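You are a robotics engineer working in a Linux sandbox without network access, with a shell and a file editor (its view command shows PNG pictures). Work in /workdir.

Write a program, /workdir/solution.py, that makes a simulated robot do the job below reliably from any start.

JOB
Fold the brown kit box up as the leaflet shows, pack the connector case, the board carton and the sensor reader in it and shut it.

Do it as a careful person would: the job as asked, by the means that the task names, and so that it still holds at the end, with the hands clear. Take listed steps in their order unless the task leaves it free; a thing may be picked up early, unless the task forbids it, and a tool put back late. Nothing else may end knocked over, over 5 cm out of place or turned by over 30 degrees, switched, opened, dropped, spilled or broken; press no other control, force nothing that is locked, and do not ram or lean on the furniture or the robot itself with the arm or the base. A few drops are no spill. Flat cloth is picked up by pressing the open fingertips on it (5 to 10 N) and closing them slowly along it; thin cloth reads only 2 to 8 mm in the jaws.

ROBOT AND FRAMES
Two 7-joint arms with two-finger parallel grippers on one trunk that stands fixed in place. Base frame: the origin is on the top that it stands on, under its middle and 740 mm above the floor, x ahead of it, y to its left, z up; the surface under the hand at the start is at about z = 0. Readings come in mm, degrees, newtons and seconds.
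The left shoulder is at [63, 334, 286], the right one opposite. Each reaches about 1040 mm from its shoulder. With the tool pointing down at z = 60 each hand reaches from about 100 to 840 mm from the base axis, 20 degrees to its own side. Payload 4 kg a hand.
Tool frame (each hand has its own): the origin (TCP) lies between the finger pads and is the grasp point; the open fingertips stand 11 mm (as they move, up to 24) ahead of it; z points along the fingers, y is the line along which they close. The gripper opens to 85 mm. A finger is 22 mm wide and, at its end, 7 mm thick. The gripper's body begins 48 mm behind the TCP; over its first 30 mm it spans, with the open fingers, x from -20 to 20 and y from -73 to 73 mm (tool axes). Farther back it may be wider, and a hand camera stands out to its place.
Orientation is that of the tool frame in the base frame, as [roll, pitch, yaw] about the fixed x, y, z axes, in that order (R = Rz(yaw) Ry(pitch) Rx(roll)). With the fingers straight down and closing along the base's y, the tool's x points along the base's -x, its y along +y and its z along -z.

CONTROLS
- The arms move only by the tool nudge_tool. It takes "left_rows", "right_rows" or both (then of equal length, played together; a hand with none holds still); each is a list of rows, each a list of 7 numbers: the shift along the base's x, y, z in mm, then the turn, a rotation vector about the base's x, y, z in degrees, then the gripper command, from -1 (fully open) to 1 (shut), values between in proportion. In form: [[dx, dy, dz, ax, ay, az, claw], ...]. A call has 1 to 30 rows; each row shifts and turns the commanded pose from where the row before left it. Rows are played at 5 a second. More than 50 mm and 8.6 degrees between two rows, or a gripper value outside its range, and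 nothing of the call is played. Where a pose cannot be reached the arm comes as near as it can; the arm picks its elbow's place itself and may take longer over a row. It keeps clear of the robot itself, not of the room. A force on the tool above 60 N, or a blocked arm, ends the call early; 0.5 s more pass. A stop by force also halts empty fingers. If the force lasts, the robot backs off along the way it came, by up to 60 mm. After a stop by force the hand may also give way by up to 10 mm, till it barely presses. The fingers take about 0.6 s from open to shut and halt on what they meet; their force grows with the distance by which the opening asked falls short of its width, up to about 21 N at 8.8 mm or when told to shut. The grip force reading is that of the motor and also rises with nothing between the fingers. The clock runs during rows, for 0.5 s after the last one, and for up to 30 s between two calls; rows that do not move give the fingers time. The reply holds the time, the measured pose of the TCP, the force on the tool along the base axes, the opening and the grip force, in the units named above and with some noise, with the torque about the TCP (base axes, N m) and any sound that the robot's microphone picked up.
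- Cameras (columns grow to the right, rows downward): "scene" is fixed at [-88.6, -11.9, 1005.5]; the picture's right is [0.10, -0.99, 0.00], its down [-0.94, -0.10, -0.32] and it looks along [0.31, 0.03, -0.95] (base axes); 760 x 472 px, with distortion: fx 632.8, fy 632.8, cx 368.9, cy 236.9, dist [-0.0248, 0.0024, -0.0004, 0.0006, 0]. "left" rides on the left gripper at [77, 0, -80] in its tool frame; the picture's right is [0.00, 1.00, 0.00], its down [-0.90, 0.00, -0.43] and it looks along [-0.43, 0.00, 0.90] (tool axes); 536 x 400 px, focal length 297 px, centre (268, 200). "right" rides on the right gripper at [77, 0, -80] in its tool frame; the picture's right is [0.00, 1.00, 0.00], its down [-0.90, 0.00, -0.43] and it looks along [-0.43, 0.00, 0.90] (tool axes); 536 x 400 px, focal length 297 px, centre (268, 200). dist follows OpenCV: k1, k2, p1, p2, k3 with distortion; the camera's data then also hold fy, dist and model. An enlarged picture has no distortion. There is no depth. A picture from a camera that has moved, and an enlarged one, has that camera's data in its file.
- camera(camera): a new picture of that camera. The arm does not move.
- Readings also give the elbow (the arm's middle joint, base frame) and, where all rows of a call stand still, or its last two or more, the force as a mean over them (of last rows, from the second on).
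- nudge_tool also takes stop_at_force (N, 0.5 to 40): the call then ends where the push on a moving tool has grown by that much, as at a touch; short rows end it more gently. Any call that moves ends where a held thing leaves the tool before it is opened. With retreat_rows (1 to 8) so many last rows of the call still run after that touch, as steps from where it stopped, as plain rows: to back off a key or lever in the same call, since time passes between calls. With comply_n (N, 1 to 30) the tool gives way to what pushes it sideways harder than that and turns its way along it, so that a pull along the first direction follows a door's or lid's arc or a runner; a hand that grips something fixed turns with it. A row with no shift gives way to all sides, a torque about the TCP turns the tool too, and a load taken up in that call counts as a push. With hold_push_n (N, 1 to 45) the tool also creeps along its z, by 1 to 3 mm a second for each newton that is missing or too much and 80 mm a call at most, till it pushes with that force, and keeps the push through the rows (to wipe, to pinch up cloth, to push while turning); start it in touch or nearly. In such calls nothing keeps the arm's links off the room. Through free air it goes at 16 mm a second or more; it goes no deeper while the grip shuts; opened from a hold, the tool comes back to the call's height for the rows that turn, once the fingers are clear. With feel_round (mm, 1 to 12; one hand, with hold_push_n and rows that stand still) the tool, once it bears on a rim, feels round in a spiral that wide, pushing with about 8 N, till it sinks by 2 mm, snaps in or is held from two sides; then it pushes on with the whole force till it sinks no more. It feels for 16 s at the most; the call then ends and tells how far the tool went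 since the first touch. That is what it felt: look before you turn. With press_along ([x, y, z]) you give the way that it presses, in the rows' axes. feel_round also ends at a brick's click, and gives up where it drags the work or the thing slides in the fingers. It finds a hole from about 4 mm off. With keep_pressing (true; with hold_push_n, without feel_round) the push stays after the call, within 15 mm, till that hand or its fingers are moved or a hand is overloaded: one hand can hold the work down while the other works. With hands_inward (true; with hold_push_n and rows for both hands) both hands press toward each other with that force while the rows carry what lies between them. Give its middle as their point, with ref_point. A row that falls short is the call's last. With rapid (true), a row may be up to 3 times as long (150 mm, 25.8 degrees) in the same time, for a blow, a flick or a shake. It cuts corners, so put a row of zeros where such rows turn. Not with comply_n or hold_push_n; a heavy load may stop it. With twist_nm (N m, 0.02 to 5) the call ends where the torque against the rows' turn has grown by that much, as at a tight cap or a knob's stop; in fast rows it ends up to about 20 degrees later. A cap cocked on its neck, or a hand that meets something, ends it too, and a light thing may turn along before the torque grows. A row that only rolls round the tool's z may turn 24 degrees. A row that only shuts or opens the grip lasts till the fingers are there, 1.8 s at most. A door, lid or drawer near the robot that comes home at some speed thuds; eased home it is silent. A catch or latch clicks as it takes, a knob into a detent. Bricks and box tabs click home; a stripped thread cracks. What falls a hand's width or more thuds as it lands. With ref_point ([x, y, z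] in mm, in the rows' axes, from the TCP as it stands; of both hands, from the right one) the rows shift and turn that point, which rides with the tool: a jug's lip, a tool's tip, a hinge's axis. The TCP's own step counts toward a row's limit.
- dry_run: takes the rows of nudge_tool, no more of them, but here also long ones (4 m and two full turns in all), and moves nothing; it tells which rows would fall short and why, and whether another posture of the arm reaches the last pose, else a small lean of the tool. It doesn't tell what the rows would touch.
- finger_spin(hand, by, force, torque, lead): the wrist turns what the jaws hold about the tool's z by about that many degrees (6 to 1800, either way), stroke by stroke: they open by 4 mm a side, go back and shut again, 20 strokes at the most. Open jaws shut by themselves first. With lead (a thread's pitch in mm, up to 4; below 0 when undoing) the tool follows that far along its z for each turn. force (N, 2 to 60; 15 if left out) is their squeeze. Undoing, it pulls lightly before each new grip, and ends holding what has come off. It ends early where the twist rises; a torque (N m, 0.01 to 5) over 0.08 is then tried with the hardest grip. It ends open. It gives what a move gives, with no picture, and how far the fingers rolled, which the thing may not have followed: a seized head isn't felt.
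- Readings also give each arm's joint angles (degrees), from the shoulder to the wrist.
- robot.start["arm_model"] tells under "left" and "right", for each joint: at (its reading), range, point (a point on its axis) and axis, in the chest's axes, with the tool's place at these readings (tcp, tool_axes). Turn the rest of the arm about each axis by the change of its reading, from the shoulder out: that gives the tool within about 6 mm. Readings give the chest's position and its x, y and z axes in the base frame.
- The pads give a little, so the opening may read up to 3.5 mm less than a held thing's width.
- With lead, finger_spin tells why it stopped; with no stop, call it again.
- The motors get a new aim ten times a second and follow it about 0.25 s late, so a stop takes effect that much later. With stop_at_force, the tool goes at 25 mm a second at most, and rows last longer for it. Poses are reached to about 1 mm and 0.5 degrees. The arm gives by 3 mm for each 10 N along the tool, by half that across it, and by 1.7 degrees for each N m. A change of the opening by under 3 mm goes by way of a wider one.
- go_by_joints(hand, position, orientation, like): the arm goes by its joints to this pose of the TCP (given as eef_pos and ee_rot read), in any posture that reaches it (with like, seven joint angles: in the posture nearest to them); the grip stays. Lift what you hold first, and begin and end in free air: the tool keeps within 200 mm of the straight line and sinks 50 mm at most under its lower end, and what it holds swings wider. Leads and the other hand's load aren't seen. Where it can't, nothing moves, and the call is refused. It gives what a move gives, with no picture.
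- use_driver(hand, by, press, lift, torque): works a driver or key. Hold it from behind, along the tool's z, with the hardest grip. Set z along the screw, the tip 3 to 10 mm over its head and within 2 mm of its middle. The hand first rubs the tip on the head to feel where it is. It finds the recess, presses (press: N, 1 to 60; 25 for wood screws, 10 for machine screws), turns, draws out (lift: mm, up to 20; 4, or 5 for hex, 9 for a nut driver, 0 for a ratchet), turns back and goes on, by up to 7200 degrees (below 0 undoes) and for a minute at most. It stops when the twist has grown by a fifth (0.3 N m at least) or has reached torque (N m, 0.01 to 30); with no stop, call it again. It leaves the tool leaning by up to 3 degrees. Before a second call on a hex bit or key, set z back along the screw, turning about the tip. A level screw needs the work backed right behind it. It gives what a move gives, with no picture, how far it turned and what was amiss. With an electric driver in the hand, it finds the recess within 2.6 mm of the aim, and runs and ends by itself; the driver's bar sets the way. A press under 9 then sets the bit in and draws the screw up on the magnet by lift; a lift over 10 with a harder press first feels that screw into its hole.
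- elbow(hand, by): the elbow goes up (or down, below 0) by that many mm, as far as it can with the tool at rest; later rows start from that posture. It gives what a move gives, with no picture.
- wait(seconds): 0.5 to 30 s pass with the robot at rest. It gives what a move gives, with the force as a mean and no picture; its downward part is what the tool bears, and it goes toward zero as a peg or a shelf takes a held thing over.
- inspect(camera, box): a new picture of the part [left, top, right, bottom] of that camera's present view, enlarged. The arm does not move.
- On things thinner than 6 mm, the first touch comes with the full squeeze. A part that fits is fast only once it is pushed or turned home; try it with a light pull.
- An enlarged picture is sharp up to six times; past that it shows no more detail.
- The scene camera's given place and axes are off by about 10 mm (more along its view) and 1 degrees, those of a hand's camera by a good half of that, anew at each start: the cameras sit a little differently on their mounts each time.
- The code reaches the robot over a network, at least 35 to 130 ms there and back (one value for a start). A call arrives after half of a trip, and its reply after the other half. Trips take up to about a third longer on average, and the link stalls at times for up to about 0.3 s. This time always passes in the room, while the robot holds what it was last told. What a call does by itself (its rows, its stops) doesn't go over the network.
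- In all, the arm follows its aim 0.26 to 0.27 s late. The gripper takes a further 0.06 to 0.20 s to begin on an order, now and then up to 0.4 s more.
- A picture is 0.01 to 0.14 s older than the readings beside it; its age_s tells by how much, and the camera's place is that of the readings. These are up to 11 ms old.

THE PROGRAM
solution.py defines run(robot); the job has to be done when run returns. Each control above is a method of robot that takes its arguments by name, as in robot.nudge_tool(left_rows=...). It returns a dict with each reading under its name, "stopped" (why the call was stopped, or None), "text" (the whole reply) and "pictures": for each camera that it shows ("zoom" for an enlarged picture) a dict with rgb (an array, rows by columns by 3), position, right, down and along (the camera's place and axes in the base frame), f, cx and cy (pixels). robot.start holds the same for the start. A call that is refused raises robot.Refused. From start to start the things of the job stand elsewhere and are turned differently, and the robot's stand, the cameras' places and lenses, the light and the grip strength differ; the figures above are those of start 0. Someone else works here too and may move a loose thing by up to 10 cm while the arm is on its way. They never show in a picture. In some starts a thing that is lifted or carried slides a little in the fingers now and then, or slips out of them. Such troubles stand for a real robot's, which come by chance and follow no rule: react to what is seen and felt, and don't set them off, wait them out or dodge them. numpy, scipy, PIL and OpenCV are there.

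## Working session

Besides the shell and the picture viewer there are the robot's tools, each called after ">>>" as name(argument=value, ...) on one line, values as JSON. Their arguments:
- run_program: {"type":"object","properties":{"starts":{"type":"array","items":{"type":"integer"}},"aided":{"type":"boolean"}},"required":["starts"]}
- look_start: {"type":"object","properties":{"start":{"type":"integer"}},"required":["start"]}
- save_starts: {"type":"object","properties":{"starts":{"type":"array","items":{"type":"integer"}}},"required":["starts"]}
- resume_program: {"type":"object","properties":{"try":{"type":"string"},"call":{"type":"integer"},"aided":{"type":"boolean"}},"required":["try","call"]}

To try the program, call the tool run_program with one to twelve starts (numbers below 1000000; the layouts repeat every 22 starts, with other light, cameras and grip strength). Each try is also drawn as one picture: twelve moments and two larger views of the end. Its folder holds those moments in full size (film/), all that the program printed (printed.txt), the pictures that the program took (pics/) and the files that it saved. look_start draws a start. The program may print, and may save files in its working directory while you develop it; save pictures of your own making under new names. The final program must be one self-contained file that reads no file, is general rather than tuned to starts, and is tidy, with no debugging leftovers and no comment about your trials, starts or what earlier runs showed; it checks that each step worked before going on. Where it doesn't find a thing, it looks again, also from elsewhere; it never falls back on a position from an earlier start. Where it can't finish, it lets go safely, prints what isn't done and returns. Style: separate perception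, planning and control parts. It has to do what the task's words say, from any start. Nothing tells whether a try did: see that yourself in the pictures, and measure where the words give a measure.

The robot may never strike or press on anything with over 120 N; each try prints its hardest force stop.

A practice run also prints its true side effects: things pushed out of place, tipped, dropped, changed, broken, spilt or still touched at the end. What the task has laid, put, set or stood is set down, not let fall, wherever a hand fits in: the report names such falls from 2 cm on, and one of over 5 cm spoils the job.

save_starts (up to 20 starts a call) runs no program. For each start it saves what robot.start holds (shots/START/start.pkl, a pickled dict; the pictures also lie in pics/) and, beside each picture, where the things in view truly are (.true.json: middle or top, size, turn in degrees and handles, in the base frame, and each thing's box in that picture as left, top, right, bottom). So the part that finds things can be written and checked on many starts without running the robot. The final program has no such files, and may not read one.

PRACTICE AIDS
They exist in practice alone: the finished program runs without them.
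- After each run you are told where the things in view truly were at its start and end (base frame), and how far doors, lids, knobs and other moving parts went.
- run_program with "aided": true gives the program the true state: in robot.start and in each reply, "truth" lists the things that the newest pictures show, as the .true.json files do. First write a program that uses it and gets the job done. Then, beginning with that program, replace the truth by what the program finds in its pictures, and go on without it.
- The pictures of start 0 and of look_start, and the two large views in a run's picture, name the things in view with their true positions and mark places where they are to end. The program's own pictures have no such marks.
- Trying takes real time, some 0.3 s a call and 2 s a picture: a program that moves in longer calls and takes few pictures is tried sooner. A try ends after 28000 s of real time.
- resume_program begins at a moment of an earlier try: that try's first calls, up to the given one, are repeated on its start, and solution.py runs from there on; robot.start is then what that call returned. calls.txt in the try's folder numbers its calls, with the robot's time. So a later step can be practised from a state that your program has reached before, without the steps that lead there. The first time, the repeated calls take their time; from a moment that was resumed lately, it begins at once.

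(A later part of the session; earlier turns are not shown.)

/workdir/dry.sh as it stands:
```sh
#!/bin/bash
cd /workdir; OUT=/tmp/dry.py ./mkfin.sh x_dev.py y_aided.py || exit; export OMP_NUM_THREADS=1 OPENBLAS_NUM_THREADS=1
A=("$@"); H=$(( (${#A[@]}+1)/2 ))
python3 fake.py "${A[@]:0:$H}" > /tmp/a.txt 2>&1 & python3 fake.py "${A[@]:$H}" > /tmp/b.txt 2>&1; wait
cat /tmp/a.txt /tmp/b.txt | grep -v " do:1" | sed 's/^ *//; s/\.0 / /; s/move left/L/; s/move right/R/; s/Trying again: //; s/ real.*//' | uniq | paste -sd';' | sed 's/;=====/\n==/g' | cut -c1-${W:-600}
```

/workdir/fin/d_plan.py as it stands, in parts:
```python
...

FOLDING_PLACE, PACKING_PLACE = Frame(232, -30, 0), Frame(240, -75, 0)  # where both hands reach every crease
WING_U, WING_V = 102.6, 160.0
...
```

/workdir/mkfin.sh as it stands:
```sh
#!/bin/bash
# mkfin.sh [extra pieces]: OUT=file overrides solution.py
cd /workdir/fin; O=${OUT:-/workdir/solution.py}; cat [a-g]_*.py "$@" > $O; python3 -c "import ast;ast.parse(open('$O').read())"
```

```bash
cd /workdir && sed -i 's/Frame(232, -30, 0), Frame(240, -75, 0)/Frame(232, -30, 0), Frame(240, -52, 0)/' fin/d_plan.py && sed -i "s/| sed 's\/^ \*\/\/;/| sed 's\/^ *\/\/; s\/ Not done.*\/\/; s\/The box is.*\/OK\/;/" dry.sh && time W=700 ./dry.sh 1 2 3 4 5 7 16 18 9 17
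```

```text
===== 1;L 90 0 48 0 z10 n4 300 427 > 322 355;L 180 27 70 0 z10 n5 178 377 > 322 278;R 0 20 66 15 z10 n4 112 -118 > 325 -245;! slide slide:1307 2 r-leaf | 0 lj4;L -90 0 32 0 z49 n7 322 278 > 198 -49;L 90 0 48 0 z49 n7 322 355 > 274 -49;R 0 4 66 80 z49 n4 325 -245 > 232 -46;! shut shut:1551 -2.5 r-lamp | 6 rj4;OK;END #453 t828
== 2;!  begin:1661 -45.5 r-lamp | 30 lj7;L 90 0 32 0 z10 n4 323 147 > 322 278;R 0 27 66 15 z10 n4 160 -264 > 325 -245;L -90 4 48 0 z26 n4 228 163 > 322 355;L 90 0 32 0 z49 n7 322 278 > 198 -49;L -90 0 48 0 z49 n7 322 355 > 274 -49;R 0 0 66 15 z49 n4 325 -245 > 232 -46;OK;END #448 t804
== 3;!  begin:1661 -0.5 r-lamp | 23 lj7;L -90 0 48 0 z10 n4 351 198 > 322 355;R -90 0 28 15 z10 n4 328 -178 > 325 -245;L 90 9 32 0 z10 n4 257 265 > 322 278;L 90 0 32 0 z49 n7 322 278 > 198 -49;L -90 0 48 0 z49 n7 322 355 > 274 -49;R 0 0 66 15 z49 n4 325 -245 > 232 -46;OK;END #447 t791
== 4;L 90 9 48 0 z10 n4 291 377 > 322 355;L 180 27 70 0 z10 n4 184 381 > 322 278;R 180 -4 66 150 z26 n5 80 -81 > 325 -245;! slide slide:1307 -5 r-leaf | 0 lj4;L 90 0 32 0 z49 n7 322 278 > 198 -49;L 90 0 48 0 z49 n7 322 355 > 274 -49;R 0 4 66 80 z49 n4 325 -245 > 232 -46;! shut shut:1551 -2.5 r-lamp | 6 rj4;OK;END #453 t840
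== 5;!  begin:1661 -13.5 r-lamp | 24 rj7;L 90 0 48 0 z10 n4 285 93 > 322 278;L 180 20 70 0 z26 n5 64 165 > 322 355;L -90 0 32 0 z49 n7 322 355 > 198 -49;L 90 0 48 0 z49 n7 322 278 > 274 -49;R 0 0 66 15 z49 n4 311 -263 > 232 -46;OK;END #439 t779
== 7;L -90 20 48 0 z10 n4 239 339 > 322 355;L 90 0 32 0 z10 n4 320 218 > 322 278;R -90 14 28 150 z10 n4 242 -243 > 245 -245;R 0 20 66 15 z10 n4 245 -245 > 325 -245;L 90 0 32 0 z49 n7 322 278 > 198 -49;L -90 0 48 0 z49 n7 322 355 > 274 -49;R 0 4 66 80 z49 n4 325 -245 > 232 -46;! shut shut:1551 -2.5 r-lamp | 6 rj4;OK;END #463 t848
== 16;L -90 9 48 0 z10 n4 242 431 > 322 278;L 0 27 70 0 z10 n4 192 318 > 322 355;R 0 9 66 15 z10 n4 191 -109 > 325 -245;L 90 0 32 0 z49 n7 322 355 > 198 -49;L -90 0 48 0 z49 n7 322 278 > 274 -49;R 0 4 66 80 z49 n4 325 -245 > 232 -46;! shut shut:1551 -2.5 r-lamp | 6 rj4;OK;END #453 t826
== 18;L -90 27 32 0 z10 n4 254 303 > 240 285;R 0 4 66 80 z10 n4 286 -95 > 325 -245;L -90 0 48 0 z10 n4 348 370 > 322 355;L -90 14 32 0 z80 n7 240 285 > 198 -49;L -90 0 48 0 z49 n7 322 355 > 274 -49;R 0 4 66 80 z49 n4 325 -245 > 232 -46;! shut shut:1551 -2.5 r-lamp | 6 rj4;OK;END #455 t845
== 9;L 90 4 48 0 z10 n4 283 220 > 322 278;L 0 36 70 0 z10 n4 65 210 > 322 355;R 0 14 66 15 z10 n4 23 -122 > 325 -245;L 90 0 32 0 z49 n7 322 355 > 198 -49;L 90 0 48 0 z49 n7 322 278 > 274 -49;R 0 0 66 15 z49 n4 325 -245 > 232 -46;OK;END #450 t814
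== 17;!  begin:1661 -10.5 r-lamp | 27 lj6;L -90 14 32 0 z10 n4 243 218 > 322 278;L 90 20 48 0 z26 n4 123 188 > 322 355;R 0 20 66 15 z10 n5 52 -188 > 325 -245;L -90 0 32 0 z49 n7 322 278 > 198 -49;L 90 0 48 0 z49 n7 322 355 > 274 -49;R 0 0 66 15 z49 n4 325 -245 > 232 -46;OK;END #449 t798
real	5m46.914s
user	10m20.227s
sys	0m16.085s
```

```bash
cd /workdir && ./mkfin.sh x_dev.py y_log.py
```

```text
(no output)
```

>>> run_program(starts=[2,3,4,5,7,9,16,17], aided=true)

```text
start 2: the program ran to its end; ended at 488 s after 212 calls; force stops 0; side effects: none; picture: runs/058_start2/film.png
truly, at the start (base frame, mm): brown kit box middle [158.0, 11.0, 2.0], turned -115.0 degrees; connector case middle [323.0, 147.0, 9.0], turned -168.0 degrees; brown kit box inside top [160.0, 10.0, 3.0], turned -115.0 degrees; board carton middle [228.0, 163.0, 9.0], turned 104.0 degrees; sensor reader middle [160.0, -264.0, 9.0], turned 66.0 degrees; box leaflet middle [498.0, 87.0, 133.0], turned -96.0 degrees; brown kit box lid flap middle [351.0, -81.0, 2.0], turned to -0.0 degrees (shut 90.0, open 0.0); brown kit box left lid wing middle [330.0, 24.0, 2.0], turned to 0.0 degrees (shut 90.0, open 0.0); brown kit box left back ear middle [268.0, 65.0, 2.0], turned to 0.0 degrees (shut 90.0, open 0.0); brown kit box lid middle [291.0, -53.0, 2.0], turned to -0.0 degrees (shut 90.0, open 0.0); brown kit box right lid wing middle [257.0, -131.0, 2.0], turned to 0.0 degrees (shut 90.0, open 0.0); brown kit box left side middle [200.0, 97.0, 2.0], turned to -0.0 degrees (shut 90.0, open 0.0); brown kit box back wall middle [227.0, -22.0, 2.0], turned to 0.0 degrees (shut 90.0, open 0.0); brown kit box right back ear middle [185.0, -108.0, 2.0], turned to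 0.0 degrees (shut 90.0, open 0.0); brown kit box left front ear middle [129.0, 130.0, 2.0], turned to 0.0 degrees (shut 90.0, open 0.0)
truly, at the end (base frame, mm): brown kit box middle [237.0, -34.0, 2.0], turned 2.0 degrees; connector case middle [322.0, 278.0, 9.0], turned -90.0 degrees; brown kit box inside top [237.0, -32.0, 3.0], turned 2.0 degrees; board carton middle [323.0, 355.0, 9.0], turned 90.0 degrees; sensor reader middle [325.0, -247.0, 9.0], turned 90.0 degrees; brown kit box right front ear middle [294.0, -88.0, 25.0], turned to 83.9 degrees (shut 90.0, open 0.0); brown kit box inner wall middle [240.0, -156.0, 2.0], turned to -0.0 degrees (shut 90.0, open 0.0); brown kit box wall top middle [240.0, -133.0, 2.0], turned to 0.0 degrees (shut 90.0, open 0.0); brown kit box lid middle [232.0, 113.0, 2.0], turned to 0.1 degrees (shut 90.0, open 0.0); brown kit box front wall middle [239.0, -110.0, 2.0], turned to 0.1 degrees (shut 90.0, open 0.0); brown kit box back wall middle [234.0, 42.0, 2.0], turned to -0.1 degrees (shut 90.0, open 0.0); brown kit box left front ear middle [147.0, -109.0, 20.0], turned to -37.2 degrees (shut 90.0, open 0.0); brown kit box right back ear middle [328.0, 39.0, 18.0], turned to -39.2 degrees (shut 90.0, open 0.0); brown kit box left back ear middle [143.0, 33.0, 20.0], turned to -39.8 degrees (shut 90.0, open 0.0); brown kit box right lid wing middle [318.0, 118.0, 2.0], turned to 0.2 degrees (shut 90.0, open 0.0); brown kit box left lid wing middle [146.0, 113.0, 2.0], turned to 0.7 degrees (shut 90.0, open 0.0)
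truly, parts that move: brown kit box lid flap turns from 90 (shut) to 0 (open) degrees: -0 at the start, -0 to 0.1 on the way, 0.1 at the end; brown kit box left lid wing turns from 90 (shut) to 0 (open) degrees: 0 at the start, 0 to 0.7 on the way, 0.7 at the end; brown kit box left back ear turns from 90 (shut) to 0 (open) degrees: 0 at the start, -78.9 to 0.5 on the way, -39.8 at the end; brown kit box lid turns from 90 (shut) to 0 (open) degrees: -0 at the start, -0 to 0.5 on the way, 0.1 at the end; brown kit box right lid wing turns from 90 (shut) to 0 (open) degrees: 0 at the start, -0.1 to 0.2 on the way, 0.2 at the end; brown kit box left side turns from 90 (shut) to 0 (open) degrees: -0 at the start, -0 to 161.2 on the way, 87.3 at the end; brown kit box back wall turns from 90 (shut) to 0 (open) degrees: 0 at the start, -0.2 to 0.3 on the way, -0.1 at the end; brown kit box right back ear turns from 90 (shut) to 0 (open) degrees: 0 at the start, -78.3 to 0.1 on the way, -39.2 at the end

start 3: the program ran to its end; ended at 1046 s after 481 calls; force stops 0; side effects: none; picture: runs/058_start3/film.png
truly, at the start (base frame, mm): brown kit box middle [154.0, -48.0, 2.0], turned -60.0 degrees; connector case middle [257.0, 265.0, 9.0], turned -138.0 degrees; brown kit box inside top [156.0, -47.0, 3.0], turned -60.0 degrees; board carton middle [351.0, 198.0, 9.0], turned 164.0 degrees; sensor reader middle [328.0, -178.0, 9.0], turned 67.0 degrees; box leaflet middle [504.0, 0.0, 133.0], turned -90.0 degrees; brown kit box right lid wing middle [327.0, -48.0, 2.0], turned to 0.0 degrees (shut 90.0, open 0.0); brown kit box right back ear middle [268.0, -93.0, 2.0], turned to 0.0 degrees (shut 90.0, open 0.0); brown kit box right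 side middle [202.0, -132.0, 2.0], turned to 0.0 degrees (shut 90.0, open 0.0); brown kit box lid middle [282.0, 25.0, 2.0], turned to -0.0 degrees (shut 90.0, open 0.0); brown kit box back wall middle [220.0, -10.0, 2.0], turned to -0.0 degrees (shut 90.0, open 0.0); brown kit box lid flap middle [339.0, 59.0, 2.0], turned to 0.0 degrees (shut 90.0, open 0.0); brown kit box right front ear middle [135.0, -170.0, 2.0], turned to -0.0 degrees (shut 90.0, open 0.0); brown kit box left lid wing middle [241.0, 101.0, 2.0], turned to 0.0 degrees (shut 90.0, open 0.0); brown kit box front wall middle [88.0, -86.0, 2.0], turned to -0.0 degrees (shut 90.0, open 0.0); brown kit box left back ear middle [172.0, 72.0, 2.0], turned to 0.0 degrees (shut 90.0, open 0.0)
truly, at the end (base frame, mm): brown kit box middle [242.0, -51.0, 2.0], turned -3.0 degrees; brown kit box inside top [242.0, -49.0, 3.0], turned -3.0 degrees; brown kit box wall top middle [239.0, -104.0, 41.0], turned to 81.3 degrees (shut 90.0, open 0.0); brown kit box lid flap middle [240.0, -96.0, 29.0], turned to 86.6 degrees (shut 90.0, open 0.0); brown kit box front wall middle [239.0, -108.0, 21.0], turned to 89.3 degrees (shut 90.0, open 0.0); brown kit box back wall middle [245.0, 7.0, 21.0], turned to 86.5 degrees (shut 90.0, open 0.0); brown kit box inner wall middle [239.0, -101.0, 22.0], turned to 98.4 degrees (shut 90.0, open 0.0); brown kit box right front ear middle [292.0, -107.0, 21.0], turned to 89.5 degrees (shut 90.0, open 0.0); brown kit box lid middle [242.0, -43.0, 42.0], turned to 91.4 degrees (shut 90.0, open 0.0); brown kit box right back ear middle [299.0, 0.0, 21.0], turned to 89.2 degrees (shut 90.0, open 0.0); brown kit box left lid wing middle [170.0, -42.0, 28.0], turned to 88.4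 degrees (shut 90.0, open 0.0); brown kit box right lid wing middle [315.0, -50.0, 28.0], turned to 87.4 degrees (shut 90.0, open 0.0); brown kit box right side middle [319.0, -55.0, 21.0], turned to 89.0 degrees (shut 90.0, open 0.0); brown kit box left side middle [165.0, -47.0, 21.0], turned to 88.9 degrees (shut 90.0, open 0.0); box leaflet middle [504.0, 0.0, 133.0], turned -90.0 degrees
truly, parts that move: brown kit box right lid wing turns from 90 (shut) to 0 (open) degrees: 0 at the start, 0 to 164.4 on the way, 87.4 at the end; brown kit box right back ear turns from 90 (shut) to 0 (open) degrees: 0 at the start, -77.8 to 155.7 on the way, 89.2 at the end; brown kit box right side turns from 90 (shut) to 0 (open) degrees: 0 at the start, 0 to 160.6 on the way, 89 at the end; brown kit box lid turns from 90 (shut) to 0 (open) degrees: -0 at the start, -0.2 to 91.4 on the way, 91.4 at the end; brown kit box back wall turns from 90 (shut) to 0 (open) degrees: -0 at the start, -0.3 to 90.7 on the way, 86.5 at the end; brown kit box lid flap turns from 90 (shut) to 0 (open) degrees: 0 at the start, -0.1 to 111.3 on the way, 86.6 at the end; brown kit box right front ear turns from 90 (shut) to 0 (open) degrees: -0 at the start, -74.3 to 160.6 on the way, 89.5 at the end; brown kit box left lid wing turns from 90 (shut) to 0 (open) degrees: 0 at the start, -0.1 to 164.8 on the way, 88.4 at the end

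start 4: the program ran to its end; ended at 1118 s after 482 calls; force stops 0; side effects: none; picture: runs/058_start4/film.png
truly, at the start (base frame, mm): brown kit box middle [69.0, 165.0, 2.0], turned -115.0 degrees; connector case middle [184.0, 381.0, 9.0], turned -169.0 degrees; brown kit box inside top [70.0, 164.0, 3.0], turned -115.0 degrees; board carton middle [291.0, 377.0, 9.0], turned -137.0 degrees; sensor reader middle [80.0, -81.0, 9.0], turned 139.0 degrees; box leaflet middle [483.0, 42.0, 133.0], turned -93.0 degrees; brown kit box lid flap middle [263.0, 76.0, 2.0], turned to 0.0 degrees (shut 90.0, open 0.0); brown kit box lid middle [202.0, 103.0, 2.0], turned to -0.0 degrees (shut 90.0, open 0.0); brown kit box left lid wing middle [240.0, 181.0, 2.0], turned to 0.0 degrees (shut 90.0, open 0.0); brown kit box right lid wing middle [169.0, 24.0, 2.0], turned to 0.0 degrees (shut 90.0, open 0.0); brown kit box back wall middle [138.0, 133.0, 2.0], turned to -0.0 degrees (shut 90.0, open 0.0); brown kit box left back ear middle [177.0, 220.0, 2.0], turned to 0.0 degrees (shut 90.0, open 0.0); hub hood middle [245.0, 825.0, 40.0], turned -90.0 degrees; brown kit box right back ear middle [97.0, 46.0, 2.0], turned to 0.0 degrees (shut 90.0, open 0.0); brown kit box left side middle [109.0, 252.0, 2.0], turned to 0.0 degrees (shut 90.0, open 0.0); brown kit box right side middle [29.0, 77.0, 2.0], turned to 0.0 degrees (shut 90.0, open 0.0)
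truly, at the end (base frame, mm): brown kit box middle [241.0, -50.0, 2.0], turned -3.0 degrees; brown kit box inside top [241.0, -48.0, 3.0], turned -3.0 degrees; brown kit box wall top middle [239.0, -103.0, 41.0], turned to 82.1 degrees (shut 90.0, open 0.0); brown kit box lid flap middle [239.0, -95.0, 30.0], turned to 87.7 degrees (shut 90.0, open 0.0); brown kit box back wall middle [244.0, 8.0, 21.0], turned to 86.5 degrees (shut 90.0, open 0.0); brown kit box front wall middle [238.0, -107.0, 21.0], turned to 89.2 degrees (shut 90.0, open 0.0); brown kit box inner wall middle [239.0, -100.0, 22.0], turned to 96.8 degrees (shut 90.0, open 0.0); brown kit box lid middle [242.0, -43.0, 43.0], turned to 91.0 degrees (shut 90.0, open 0.0); brown kit box right front ear middle [291.0, -106.0, 21.0], turned to 89.5 degrees (shut 90.0, open 0.0); brown kit box right back ear middle [298.0, 1.0, 21.0], turned to 89.2 degrees (shut 90.0, open 0.0); brown kit box left lid wing middle [169.0, -42.0, 29.0], turned to 86.7 degrees (shut 90.0, open 0.0); brown kit box right lid wing middle [314.0, -49.0, 29.0], turned to 87.8 degrees (shut 90.0, open 0.0); brown kit box left side middle [164.0, -46.0, 21.0], turned to 88.5 degrees (shut 90.0, open 0.0); brown kit box right side middle [318.0, -54.0, 21.0], turned to 89.3 degrees (shut 90.0, open 0.0); box leaflet middle [491.0, 47.0, 133.0], turned -93.0 degrees
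truly, parts that move: brown kit box lid flap turns from 90 (shut) to 0 (open) degrees: 0 at the start, 0 to 108.3 on the way, 87.7 at the end; brown kit box lid turns from 90 (shut) to 0 (open) degrees: -0 at the start, -0 to 91 on the way, 91 at the end; brown kit box left lid wing turns from 90 (shut) to 0 (open) degrees: 0 at the start, 0 to 162.6 on the way, 86.7 at the end; brown kit box right lid wing turns from 90 (shut) to 0 (open) degrees: 0 at the start, -0.1 to 166.3 on the way, 87.8 at the end; brown kit box back wall turns from 90 (shut) to 0 (open) degrees: -0 at the start, -0.2 to 90.7 on the way, 86.5 at the end; brown kit box left back ear turns from 90 (shut) to 0 (open) degrees: 0 at the start, -78 to 152.8 on the way, 89.1 at the end; brown kit box right back ear turns from 90 (shut) to 0 (open) degrees: 0 at the start, -78 to 159.1 on the way, 89.2 at the end; brown kit box left side turns from 90 (shut) to 0 (open) degrees: 0 at the start, 0 to 160.6 on the way, 88.5 at the end

start 5: the program ran to its end; ended at 1072 s after 509 calls; force stops 1, the hardest at 66 N; side effects: none; picture: runs/058_start5/film.png
truly, at the start (base frame, mm): brown kit box middle [169.0, -64.0, 2.0], turned -92.0 degrees; connector case middle [64.0, 165.0, 9.0], turned 88.0 degrees; brown kit box inside top [171.0, -64.0, 3.0], turned -92.0 degrees; board carton middle [285.0, 93.0, 9.0], turned -120.0 degrees; sensor reader middle [311.0, -263.0, 9.0], turned -24.0 degrees; box leaflet middle [499.0, 90.0, 133.0], turned -84.0 degrees; brown kit box left lid wing middle [322.0, 16.0, 2.0], turned to 0.0 degrees (shut 90.0, open 0.0); brown kit box lid flap middle [383.0, -72.0, 2.0], turned to 0.0 degrees (shut 90.0, open 0.0); brown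 kit box right lid wing middle [316.0, -156.0, 2.0], turned to 0.0 degrees (shut 90.0, open 0.0); brown kit box lid middle [316.0, -70.0, 2.0], turned to -0.0 degrees (shut 90.0, open 0.0); brown kit box right back ear middle [241.0, -163.0, 2.0], turned to 0.0 degrees (shut 90.0, open 0.0); brown kit box left back ear middle [248.0, 29.0, 2.0], turned to 0.0 degrees (shut 90.0, open 0.0); brown kit box back wall middle [245.0, -67.0, 2.0], turned to -0.0 degrees (shut 90.0, open 0.0); brown kit box right side middle [166.0, -161.0, 2.0], turned to 0.0 degrees (shut 90.0, open 0.0); brown kit box left side middle [173.0, 32.0, 2.0], turned to 0.0 degrees (shut 90.0, open 0.0); brown kit box right front ear middle [88.0, -157.0, 2.0], turned to -0.0 degrees (shut 90.0, open 0.0)
truly, at the end (base frame, mm): brown kit box middle [236.0, -50.0, 2.0], turned -2.0 degrees; brown kit box inside top [236.0, -48.0, 3.0], turned -2.0 degrees; brown kit box wall top middle [234.0, -104.0, 41.0], turned to 85.0 degrees (shut 90.0, open 0.0); brown kit box lid flap middle [234.0, -95.0, 30.0], turned to 87.7 degrees (shut 90.0, open 0.0); brown kit box back wall middle [238.0, 8.0, 21.0], turned to 86.5 degrees (shut 90.0, open 0.0); brown kit box front wall middle [234.0, -107.0, 21.0], turned to 89.2 degrees (shut 90.0, open 0.0); brown kit box inner wall middle [234.0, -100.0, 22.0], turned to 93.9 degrees (shut 90.0, open 0.0); brown kit box lid middle [236.0, -43.0, 43.0], turned to 90.9 degrees (shut 90.0, open 0.0); brown kit box right front ear middle [287.0, -105.0, 21.0], turned to 89.5 degrees (shut 90.0, open 0.0); brown kit box right back ear middle [293.0, 2.0, 21.0], turned to 89.2 degrees (shut 90.0, open 0.0); brown kit box left lid wing middle [164.0, -43.0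, 29.0], turned to 88.1 degrees (shut 90.0, open 0.0); brown kit box right lid wing middle [309.0, -48.0, 29.0], turned to 86.9 degrees (shut 90.0, open 0.0); brown kit box left side middle [159.0, -47.0, 21.0], turned to 88.9 degrees (shut 90.0, open 0.0); brown kit box right side middle [313.0, -53.0, 21.0], turned to 88.7 degrees (shut 90.0, open 0.0); box leaflet middle [499.0, 90.0, 133.0], turned -84.0 degrees
truly, parts that move: brown kit box left lid wing turns from 90 (shut) to 0 (open) degrees: 0 at the start, -0.1 to 164.3 on the way, 88.1 at the end; brown kit box lid flap turns from 90 (shut) to 0 (open) degrees: 0 at the start, -0.1 to 121.8 on the way, 87.7 at the end; brown kit box right lid wing turns from 90 (shut) to 0 (open) degrees: 0 at the start, 0 to 163.7 on the way, 86.9 at the end; brown kit box lid turns from 90 (shut) to 0 (open) degrees: -0 at the start, -1.2 to 90.9 on the way, 90.9 at the end; brown kit box right back ear turns from 90 (shut) to 0 (open) degrees: 0 at the start, -77.8 to 156.9 on the way, 89.2 at the end; brown kit box left back ear turns from 90 (shut) to 0 (open) degrees: 0 at the start, -78.3 to 156.1 on the way, 89.2 at the end; brown kit box back wall turns from 90 (shut) to 0 (open) degrees: -0 at the start, -0.4 to 90.7 on the way, 86.5 at the end; brown kit box right side turns from 90 (shut) to 0 (open) degrees: 0 at the start, 0 to 160.6 on the way, 88.7 at the end

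start 7: the program ran to its end; ended at 1277 s after 574 calls; force stops 2, the hardest at 67 N; side effects: none; picture: runs/058_start7/film.png
truly, at the start (base frame, mm): brown kit box middle [167.0, 18.0, 2.0], turned -2.0 degrees; connector case middle [320.0, 218.0, 9.0], turned -154.0 degrees; brown kit box inside top [167.0, 19.0, 3.0], turned -2.0 degrees; board carton middle [239.0, 339.0, 9.0], turned 129.0 degrees; sensor reader middle [242.0, -243.0, 9.0], turned 148.0 degrees; box leaflet middle [514.0, 119.0, 133.0], turned -92.0 degrees; brown kit box right side middle [263.0, 14.0, 2.0], turned to 0.0 degrees (shut 90.0, open 0.0); brown kit box right front ear middle [260.0, -63.0, 2.0], turned to -0.0 degrees (shut 90.0, open 0.0); brown kit box right back ear middle [266.0, 89.0, 2.0], turned to 0.0 degrees (shut 90.0, open 0.0); brown kit box right lid wing middle [259.0, 164.0, 2.0], turned to 0.0 degrees (shut 90.0, open 0.0); brown kit box front wall middle [164.0, -59.0, 2.0], turned to -0.0 degrees (shut 90.0, open 0.0); brown kit box wall top middle [163.0, -81.0, 2.0], turned to -0.0 degrees (shut 90.0, open 0.0); brown kit box back wall middle [170.0, 94.0, 2.0], turned to -0.0 degrees (shut 90.0, open 0.0); brown kit box inner wall middle [162.0, -104.0, 2.0], turned to 0.0 degrees (shut 90.0, open 0.0); brown kit box lid middle [173.0, 165.0, 2.0], turned to -0.0 degrees (shut 90.0, open 0.0); brown kit box left side middle [71.0, 21.0, 2.0], turned to 0.0 degrees (shut 90.0, open 0.0)
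truly, at the end (base frame, mm): brown kit box middle [243.0, -49.0, 2.0], turned -2.0 degrees; brown kit box inside top [243.0, -47.0, 3.0], turned -2.0 degrees; brown kit box wall top middle [241.0, -102.0, 41.0], turned to 86.3 degrees (shut 90.0, open 0.0); brown kit box lid flap middle [241.0, -94.0, 30.0], turned to 87.6 degrees (shut 90.0, open 0.0); brown kit box back wall middle [244.0, 9.0, 21.0], turned to 86.5 degrees (shut 90.0, open 0.0); brown kit box front wall middle [241.0, -106.0, 21.0], turned to 89.2 degrees (shut 90.0, open 0.0); brown kit box inner wall middle [241.0, -99.0, 22.0], turned to 92.7 degrees (shut 90.0, open 0.0); brown kit box lid middle [243.0, -42.0, 43.0], turned to 90.9 degrees (shut 90.0, open 0.0); brown kit box right front ear middle [294.0, -104.0, 21.0], turned to 89.5 degrees (shut 90.0, open 0.0); brown kit box right back ear middle [299.0, 3.0, 21.0], turned to 89.2 degrees (shut 90.0, open 0.0); brown kit box left lid wing middle [170.0, -43.0, 29.0], turned to 87.2 degrees (shut 90.0, open 0.0); brown kit box right lid wing middle [315.0, -47.0, 29.0], turned to 86.9 degrees (shut 90.0, open 0.0); brown kit box left side middle [166.0, -47.0, 21.0], turned to 88.7 degrees (shut 90.0, open 0.0); brown kit box right side middle [319.0, -51.0, 21.0], turned to 88.7 degrees (shut 90.0, open 0.0); box leaflet middle [514.0, 119.0, 133.0], turned -92.0 degrees
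truly, parts that move: brown kit box right side turns from 90 (shut) to 0 (open) degrees: 0 at the start, 0 to 160 on the way, 88.7 at the end; brown kit box right front ear turns from 90 (shut) to 0 (open) degrees: -0 at the start, -73.1 to 157.9 on the way, 89.5 at the end; brown kit box right back ear turns from 90 (shut) to 0 (open) degrees: 0 at the start, -74.7 to 156.2 on the way, 89.2 at the end; brown kit box right lid wing turns from 90 (shut) to 0 (open) degrees: 0 at the start, 0 to 163.4 on the way, 86.9 at the end; brown kit box front wall turns from 90 (shut) to 0 (open) degrees: -0 at the start, -0.1 to 91.9 on the way, 89.2 at the end; brown kit box wall top turns from 90 (shut) to 0 (open) degrees: -0 at the start, -0.3 to 118 on the way, 86.3 at the end; brown kit box back wall turns from 90 (shut) to 0 (open) degrees: -0 at the start, -0.3 to 90.7 on the way, 86.5 at the end; brown kit box inner wall turns from 90 (shut) to 0 (open) degrees: 0 at the start, -6.4 to 121.5 on the way, 92.7 at the end

start 9: the program ran to its end; ended at 1015 s after 469 calls; force stops 0; side effects: none; picture: runs/058_start9/film.png
truly, at the start (base frame, mm): brown kit box middle [147.0, 15.0, 2.0], turned -106.0 degrees; connector case middle [65.0, 210.0, 9.0], turned -24.0 degrees; brown kit box inside top [149.0, 14.0, 3.0], turned -106.0 degrees; board carton middle [283.0, 220.0, 9.0], turned 156.0 degrees; sensor reader middle [23.0, -122.0, 9.0], turned 32.0 degrees; box leaflet middle [498.0, 42.0, 133.0], turned -94.0 degrees; brown kit box lid flap middle [352.0, -46.0, 2.0], turned to 0.0 degrees (shut 90.0, open 0.0); brown kit box left lid wing middle [315.0, 55.0, 2.0], turned to 0.0 degrees (shut 90.0, open 0.0); brown kit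 box lid middle [289.0, -27.0, 2.0], turned to -0.0 degrees (shut 90.0, open 0.0); brown kit box left back ear middle [247.0, 85.0, 2.0], turned to 0.0 degrees (shut 90.0, open 0.0); brown kit box back wall middle [221.0, -7.0, 2.0], turned to -0.0 degrees (shut 90.0, open 0.0); brown kit box right lid wing middle [267.0, -110.0, 2.0], turned to 0.0 degrees (shut 90.0, open 0.0); brown kit box right back ear middle [193.0, -98.0, 2.0], turned to 0.0 degrees (shut 90.0, open 0.0); brown kit box left side middle [175.0, 107.0, 2.0], turned to 0.0 degrees (shut 90.0, open 0.0); brown kit box right side middle [120.0, -77.0, 2.0], turned to 0.0 degrees (shut 90.0, open 0.0); brown kit box left front ear middle [100.0, 129.0, 2.0], turned to -0.0 degrees (shut 90.0, open 0.0)
truly, at the end (base frame, mm): brown kit box middle [240.0, -50.0, 2.0], turned -1.0 degrees; brown kit box inside top [240.0, -48.0, 3.0], turned -1.0 degrees; brown kit box wall top middle [238.0, -103.0, 41.0], turned to 81.4 degrees (shut 90.0, open 0.0); brown kit box lid flap middle [239.0, -95.0, 30.0], turned to 87.6 degrees (shut 90.0, open 0.0); brown kit box front wall middle [238.0, -107.0, 21.0], turned to 89.3 degrees (shut 90.0, open 0.0); brown kit box back wall middle [241.0, 8.0, 21.0], turned to 86.4 degrees (shut 90.0, open 0.0); brown kit box inner wall middle [238.0, -99.0, 22.0], turned to 97.5 degrees (shut 90.0, open 0.0); brown kit box lid middle [240.0, -42.0, 43.0], turned to 90.9 degrees (shut 90.0, open 0.0); brown kit box right front ear middle [291.0, -104.0, 21.0], turned to 89.5 degrees (shut 90.0, open 0.0); brown kit box right back ear middle [295.0, 3.0, 21.0], turned to 89.2 degrees (shut 90.0, open 0.0); brown kit box left lid wing middle [167.0, -43.0, 29.0],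 turned to 86.7 degrees (shut 90.0, open 0.0); brown kit box right lid wing middle [312.0, -47.0, 29.0], turned to 87.2 degrees (shut 90.0, open 0.0); brown kit box right side middle [316.0, -51.0, 21.0], turned to 89.3 degrees (shut 90.0, open 0.0); brown kit box left side middle [163.0, -48.0, 21.0], turned to 88.6 degrees (shut 90.0, open 0.0); box leaflet middle [498.0, 42.0, 133.0], turned -94.0 degrees
truly, parts that move: brown kit box lid flap turns from 90 (shut) to 0 (open) degrees: 0 at the start, -0.1 to 109.1 on the way, 87.6 at the end; brown kit box left lid wing turns from 90 (shut) to 0 (open) degrees: 0 at the start, 0 to 162.2 on the way, 86.7 at the end; brown kit box lid turns from 90 (shut) to 0 (open) degrees: -0 at the start, -0.7 to 90.9 on the way, 90.9 at the end; brown kit box left back ear turns from 90 (shut) to 0 (open) degrees: 0 at the start, -78.4 to 152.5 on the way, 89.1 at the end; brown kit box back wall turns from 90 (shut) to 0 (open) degrees: -0 at the start, -0.3 to 90.7 on the way, 86.4 at the end; brown kit box right lid wing turns from 90 (shut) to 0 (open) degrees: 0 at the start, -0.2 to 164.9 on the way, 87.2 at the end; brown kit box right back ear turns from 90 (shut) to 0 (open) degrees: 0 at the start, -78.5 to 156.7 on the way, 89.2 at the end; brown kit box left side turns from 90 (shut) to 0 (open) degrees: 0 at the start, 0 to 160.8 on the way, 88.6 at the end

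start 16: the program ran to its end; ended at 1090 s after 486 calls; force stops 0; side effects: none; picture: runs/058_start16/film.png
truly, at the start (base frame, mm): brown kit box middle [94.0, 139.0, 2.0], turned -90.0 degrees; connector case middle [192.0, 318.0, 9.0], turned -4.0 degrees; brown kit box inside top [95.0, 139.0, 3.0], turned -90.0 degrees; board carton middle [242.0, 431.0, 9.0], turned 134.0 degrees; sensor reader middle [191.0, -109.0, 9.0], turned 135.0 degrees; box leaflet middle [490.0, 121.0, 133.0], turned -84.0 degrees; brown kit box lid flap middle [307.0, 139.0, 2.0], turned to 0.0 degrees (shut 90.0, open 0.0); brown kit box right lid wing middle [243.0, 53.0, 2.0], turned to 0.0 degrees (shut 90.0, open 0.0); brown kit box lid middle [241.0, 139.0, 2.0], turned to -0.0 degrees (shut 90.0, open 0.0); brown kit box right back ear middle [169.0, 43.0, 2.0], turned to 0.0 degrees (shut 90.0, open 0.0); hub hood middle [245.0, 825.0, 40.0], turned -90.0 degrees; brown kit box left lid wing middle [244.0, 225.0, 2.0], turned to 0.0 degrees (shut 90.0, open 0.0); brown kit box back wall middle [170.0, 139.0, 2.0], turned to -0.0 degrees (shut 90.0, open 0.0); brown kit box right side middle [93.0, 43.0, 2.0], turned to 0.0 degrees (shut 90.0, open 0.0); brown kit box left back ear middle [170.0, 235.0, 2.0], turned to 0.0 degrees (shut 90.0, open 0.0)
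truly, at the end (base frame, mm): brown kit box middle [240.0, -49.0, 2.0], turned -1.0 degrees; brown kit box inside top [240.0, -48.0, 3.0], turned -1.0 degrees; brown kit box wall top middle [238.0, -103.0, 41.0], turned to 82.9 degrees (shut 90.0, open 0.0); brown kit box lid flap middle [239.0, -95.0, 30.0], turned to 87.5 degrees (shut 90.0, open 0.0); brown kit box front wall middle [238.0, -106.0, 21.0], turned to 89.2 degrees (shut 90.0, open 0.0); brown kit box back wall middle [241.0, 8.0, 21.0], turned to 86.5 degrees (shut 90.0, open 0.0); brown kit box inner wall middle [238.0, -99.0, 22.0], turned to 96.0 degrees (shut 90.0, open 0.0); brown kit box lid middle [240.0, -42.0, 43.0], turned to 91.1 degrees (shut 90.0, open 0.0); brown kit box right front ear middle [291.0, -104.0, 21.0], turned to 89.5 degrees (shut 90.0, open 0.0); brown kit box right back ear middle [295.0, 3.0, 21.0], turned to 89.2 degrees (shut 90.0, open 0.0); brown kit box left lid wing middle [167.0, -43.0, 29.0], turned to 88.8 degrees (shut 90.0, open 0.0); brown kit box right lid wing middle [312.0, -47.0, 29.0], turned to 86.9 degrees (shut 90.0, open 0.0); brown kit box right side middle [316.0, -51.0, 21.0], turned to 89.1 degrees (shut 90.0, open 0.0); brown kit box left side middle [163.0, -48.0, 21.0], turned to 88.6 degrees (shut 90.0, open 0.0); box leaflet middle [490.0, 121.0, 133.0], turned -84.0 degrees
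truly, parts that move: brown kit box lid flap turns from 90 (shut) to 0 (open) degrees: 0 at the start, -0.1 to 108.6 on the way, 87.5 at the end; brown kit box right lid wing turns from 90 (shut) to 0 (open) degrees: 0 at the start, 0 to 163.4 on the way, 86.9 at the end; brown kit box lid turns from 90 (shut) to 0 (open) degrees: -0 at the start, -0.1 to 91.1 on the way, 91.1 at the end; brown kit box right back ear turns from 90 (shut) to 0 (open) degrees: 0 at the start, -76.7 to 158.1 on the way, 89.2 at the end; brown kit box left lid wing turns from 90 (shut) to 0 (open) degrees: 0 at the start, 0 to 163.8 on the way, 88.8 at the end; brown kit box back wall turns from 90 (shut) to 0 (open) degrees: -0 at the start, -0.2 to 90.7 on the way, 86.5 at the end; brown kit box right side turns from 90 (shut) to 0 (open) degrees: 0 at the start, 0 to 160.3 on the way, 89.1 at the end; brown kit box left back ear turns from 90 (shut) to 0 (open) degrees: 0 at the start, -78 to 153.6 on the way, 89.1 at the end

start 17: the program ran to its end; ended at 1142 s after 516 calls; force stops 0; side effects: none; picture: runs/058_start17/film.png
truly, at the start (base frame, mm): brown kit box middle [176.0, -1.0, 2.0], turned -98.0 degrees; connector case middle [243.0, 218.0, 9.0], turned -1.0 degrees; brown kit box inside top [178.0, -1.0, 3.0], turned -98.0 degrees; board carton middle [123.0, 188.0, 9.0], turned 168.0 degrees; sensor reader middle [52.0, -188.0, 9.0], turned 93.0 degrees; box leaflet middle [512.0, 126.0, 133.0], turned -89.0 degrees; brown kit box lid flap middle [388.0, -32.0, 2.0], turned to 0.0 degrees (shut 90.0, open 0.0); brown kit box lid middle [322.0, -22.0, 2.0], turned to -0.0 degrees (shut 90.0, open 0.0); brown kit box right lid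 wing middle [312.0, -108.0, 2.0], turned to 0.0 degrees (shut 90.0, open 0.0); brown kit box left lid wing middle [337.0, 63.0, 2.0], turned to 0.0 degrees (shut 90.0, open 0.0); brown kit box back wall middle [252.0, -12.0, 2.0], turned to -0.0 degrees (shut 90.0, open 0.0); brown kit box right back ear middle [237.0, -107.0, 2.0], turned to 0.0 degrees (shut 90.0, open 0.0); brown kit box left back ear middle [265.0, 83.0, 2.0], turned to 0.0 degrees (shut 90.0, open 0.0); brown kit box right side middle [163.0, -96.0, 2.0], turned to 0.0 degrees (shut 90.0, open 0.0); brown kit box left side middle [190.0, 94.0, 2.0], turned to 0.0 degrees (shut 90.0, open 0.0); brown kit box front wall middle [101.0, 10.0, 2.0], turned to -0.0 degrees (shut 90.0, open 0.0)
truly, at the end (base frame, mm): brown kit box middle [243.0, -49.0, 2.0], turned -1.0 degrees; brown kit box inside top [243.0, -47.0, 3.0], turned -1.0 degrees; brown kit box wall top middle [242.0, -102.0, 41.0], turned to 81.1 degrees (shut 90.0, open 0.0); brown kit box lid flap middle [243.0, -94.0, 30.0], turned to 87.7 degrees (shut 90.0, open 0.0); brown kit box front wall middle [242.0, -105.0, 21.0], turned to 89.3 degrees (shut 90.0, open 0.0); brown kit box back wall middle [244.0, 9.0, 21.0], turned to 86.4 degrees (shut 90.0, open 0.0); brown kit box inner wall middle [242.0, -98.0, 22.0], turned to 97.7 degrees (shut 90.0, open 0.0); brown kit box lid middle [244.0, -41.0, 43.0], turned to 90.8 degrees (shut 90.0, open 0.0); brown kit box right front ear middle [295.0, -103.0, 21.0], turned to 89.5 degrees (shut 90.0, open 0.0); brown kit box right back ear middle [299.0, 4.0, 21.0], turned to 89.2 degrees (shut 90.0, open 0.0); brown kit box left lid wing middle [171.0, -43.0, 29.0], turned to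 87.5 degrees (shut 90.0, open 0.0); brown kit box right lid wing middle [316.0, -46.0, 29.0], turned to 88.4 degrees (shut 90.0, open 0.0); brown kit box right side middle [320.0, -50.0, 21.0], turned to 89.0 degrees (shut 90.0, open 0.0); brown kit box left side middle [167.0, -47.0, 21.0], turned to 89.0 degrees (shut 90.0, open 0.0); box leaflet middle [512.0, 126.0, 133.0], turned -89.0 degrees
truly, parts that move: brown kit box lid flap turns from 90 (shut) to 0 (open) degrees: 0 at the start, -0.1 to 108.3 on the way, 87.7 at the end; brown kit box lid turns from 90 (shut) to 0 (open) degrees: -0 at the start, -0 to 90.9 on the way, 90.8 at the end; brown kit box right lid wing turns from 90 (shut) to 0 (open) degrees: 0 at the start, 0 to 165.3 on the way, 88.4 at the end; brown kit box left lid wing turns from 90 (shut) to 0 (open) degrees: 0 at the start, -0.1 to 165.3 on the way, 87.5 at the end; brown kit box back wall turns from 90 (shut) to 0 (open) degrees: -0 at the start, -0.2 to 90.7 on the way, 86.4 at the end; brown kit box right back ear turns from 90 (shut) to 0 (open) degrees: 0 at the start, -77.6 to 157.2 on the way, 89.2 at the end; brown kit box left back ear turns from 90 (shut) to 0 (open) degrees: 0 at the start, -77.6 to 156.4 on the way, 89.2 at the end; brown kit box right side turns from 90 (shut) to 0 (open) degrees: 0 at the start, 0 to 160.6 on the way, 89 at the end
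```

```bash
cd /workdir; cat > sum.sh <<'EOF'
#!/bin/bash
# sum.sh RUN : troubles of each start
for d in runs/$1_start*; do echo "== $d"; awk '/^> /{t=$0; sub(/ real.*/,"",t); k=t; sub(/ #.*/,"",k); if (k==last && k!~/pick/) print "  again " t; last=k} /A motion failed|Stopped|LOST|see moved|None|Traceback|Error|END/{print "  [" k "] " $0}' $d/log.txt | cut -c1-${W:-190}; done
EOF
chmod +x sum.sh; ./sum.sh 058
```

```text
== runs/058_start16
  [> roll_front] A motion failed: the tabs did not click home
  again > roll_front #271 t619
  [> shut] END #486 t1090 real 1532 b=0 FW=89 WT=83 IW=96 BW=86 L=91 F=88 fs=89 fw=87 fbe=89 ffe=90 ns=89 nw=89 nbe=89 nfe=90
== runs/058_start17
  [> pick_and_place board carton] A motion failed: stopped in row 21 (left hand): the held thing left the tool; the commanded pose is now the measured one
  [> pick_and_place board carton] A motion failed: stopped in row 17 (left hand): the held thing left the tool; the commanded pose is now the measured one
  [> shut] END #516 t1142 real 1538 b=0 FW=89 WT=81 IW=98 BW=86 L=91 F=88 fs=89 fw=88 fbe=89 ffe=90 ns=89 nw=88 nbe=89 nfe=90
== runs/058_start2
  [> ear near front ear]   see moved n37 s0.36 d3.6
  [> ear near front ear] A motion failed: the box is not where it was
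  again > ear near front ear #152 t377
  [> ear near front ear]   see moved n38 s0.37 d2.8
  [> ear near front ear] A motion failed: the box is not where it was
  again > ear near front ear #167 t404
  [> ear near front ear]   see moved n37 s0.37 d3.7
  [> ear near front ear] A motion failed: the box is not where it was
  again > ear near front ear #182 t432
  [> ear near front ear]   see moved n39 s0.38 d3.3
  [> ear near front ear] A motion failed: the box is not where it was
  again > ear near front ear #197 t460
  [> ear near front ear]   see moved n40 s0.39 d3.1
  [> ear near front ear] A motion failed: the box is not where it was
  [> ear near front ear] Stopped: the card does not stay where it should. Not done: fold in the near front ear; fold in the near back ear; fold in the far back ear; stand the far side uprigh
  [> ear near front ear] END #212 t488 real 773 b=0 FW=0 WT=0 IW=0 BW=0 L=0 F=0 fs=80 fw=0 fbe=-39 ffe=84 ns=87 nw=1 nbe=-40 nfe=-37
== runs/058_start3
  [> pick_and_place board carton] A motion failed: a pose was out of reach
  [> pick_and_place board carton] A motion failed: a pose was out of reach
  [> pick_and_place board carton] A motion failed: a pose was out of reach
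  [> pick_and_place board carton] A motion failed: a pose was out of reach
  [> shut] END #481 t1046 real 1470 b=0 FW=89 WT=81 IW=98 BW=86 L=91 F=87 fs=89 fw=87 fbe=89 ffe=90 ns=89 nw=88 nbe=89 nfe=90
== runs/058_start4
  [> pick_and_place connector case] A motion failed: the connector case is not where it was
  [> shut] END #482 t1118 real 1554 b=0 FW=89 WT=82 IW=97 BW=86 L=91 F=88 fs=89 fw=88 fbe=89 ffe=90 ns=88 nw=87 nbe=89 nfe=90
== runs/058_start5
  [> crease near side]   see moved n45 s0.41 d1.0
  [> crease near side] A motion failed: the box is not where it was
  again > crease near side #99 t234
  [> roll_front] A motion failed: the tabs did not click home
  again > roll_front #267 t560
  [> roll_front] A motion failed: stopped in row 7 (right hand): the force on the tool passed its limit at 66 N (the readings are from after the stop); the commanded pose is now the measured
  again > roll_front #288 t605
  [> shut] END #509 t1071 real 1541 b=0 FW=89 WT=85 IW=94 BW=86 L=91 F=88 fs=89 fw=87 fbe=89 ffe=90 ns=89 nw=88 nbe=89 nfe=90
== runs/058_start7
  [> roll_front] A motion failed: the tabs did not click home
  again > roll_front #282 t627
  [> roll_front] A motion failed: the tabs did not click home
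  again > roll_front #312 t695
  [> roll_front] A motion failed: stopped in row 7 (right hand): the force on the tool passed its limit at 66 N (the readings are from after the stop); the commanded pose is now the measured
  again > roll_front #333 t740
  [> roll_front] A motion failed: stopped in row 7 (right hand): the force on the tool passed its limit at 67 N (the readings are from after the stop); the commanded pose is now the measured
  again > roll_front #354 t787
  [> shut] END #574 t1277 real 1670 b=0 FW=89 WT=86 IW=93 BW=86 L=91 F=88 fs=89 fw=87 fbe=89 ffe=90 ns=89 nw=87 nbe=89 nfe=90
== runs/058_start9
  [> ear near front ear]   see moved n47 s0.42 d2.1
  [> ear near front ear] A motion failed: the box is not where it was
  again > ear near front ear #150 t358
  [> shut] END #469 t1014 real 1460 b=0 FW=89 WT=81 IW=98 BW=86 L=91 F=88 fs=89 fw=87 fbe=89 ffe=90 ns=89 nw=87 nbe=89 nfe=90
```

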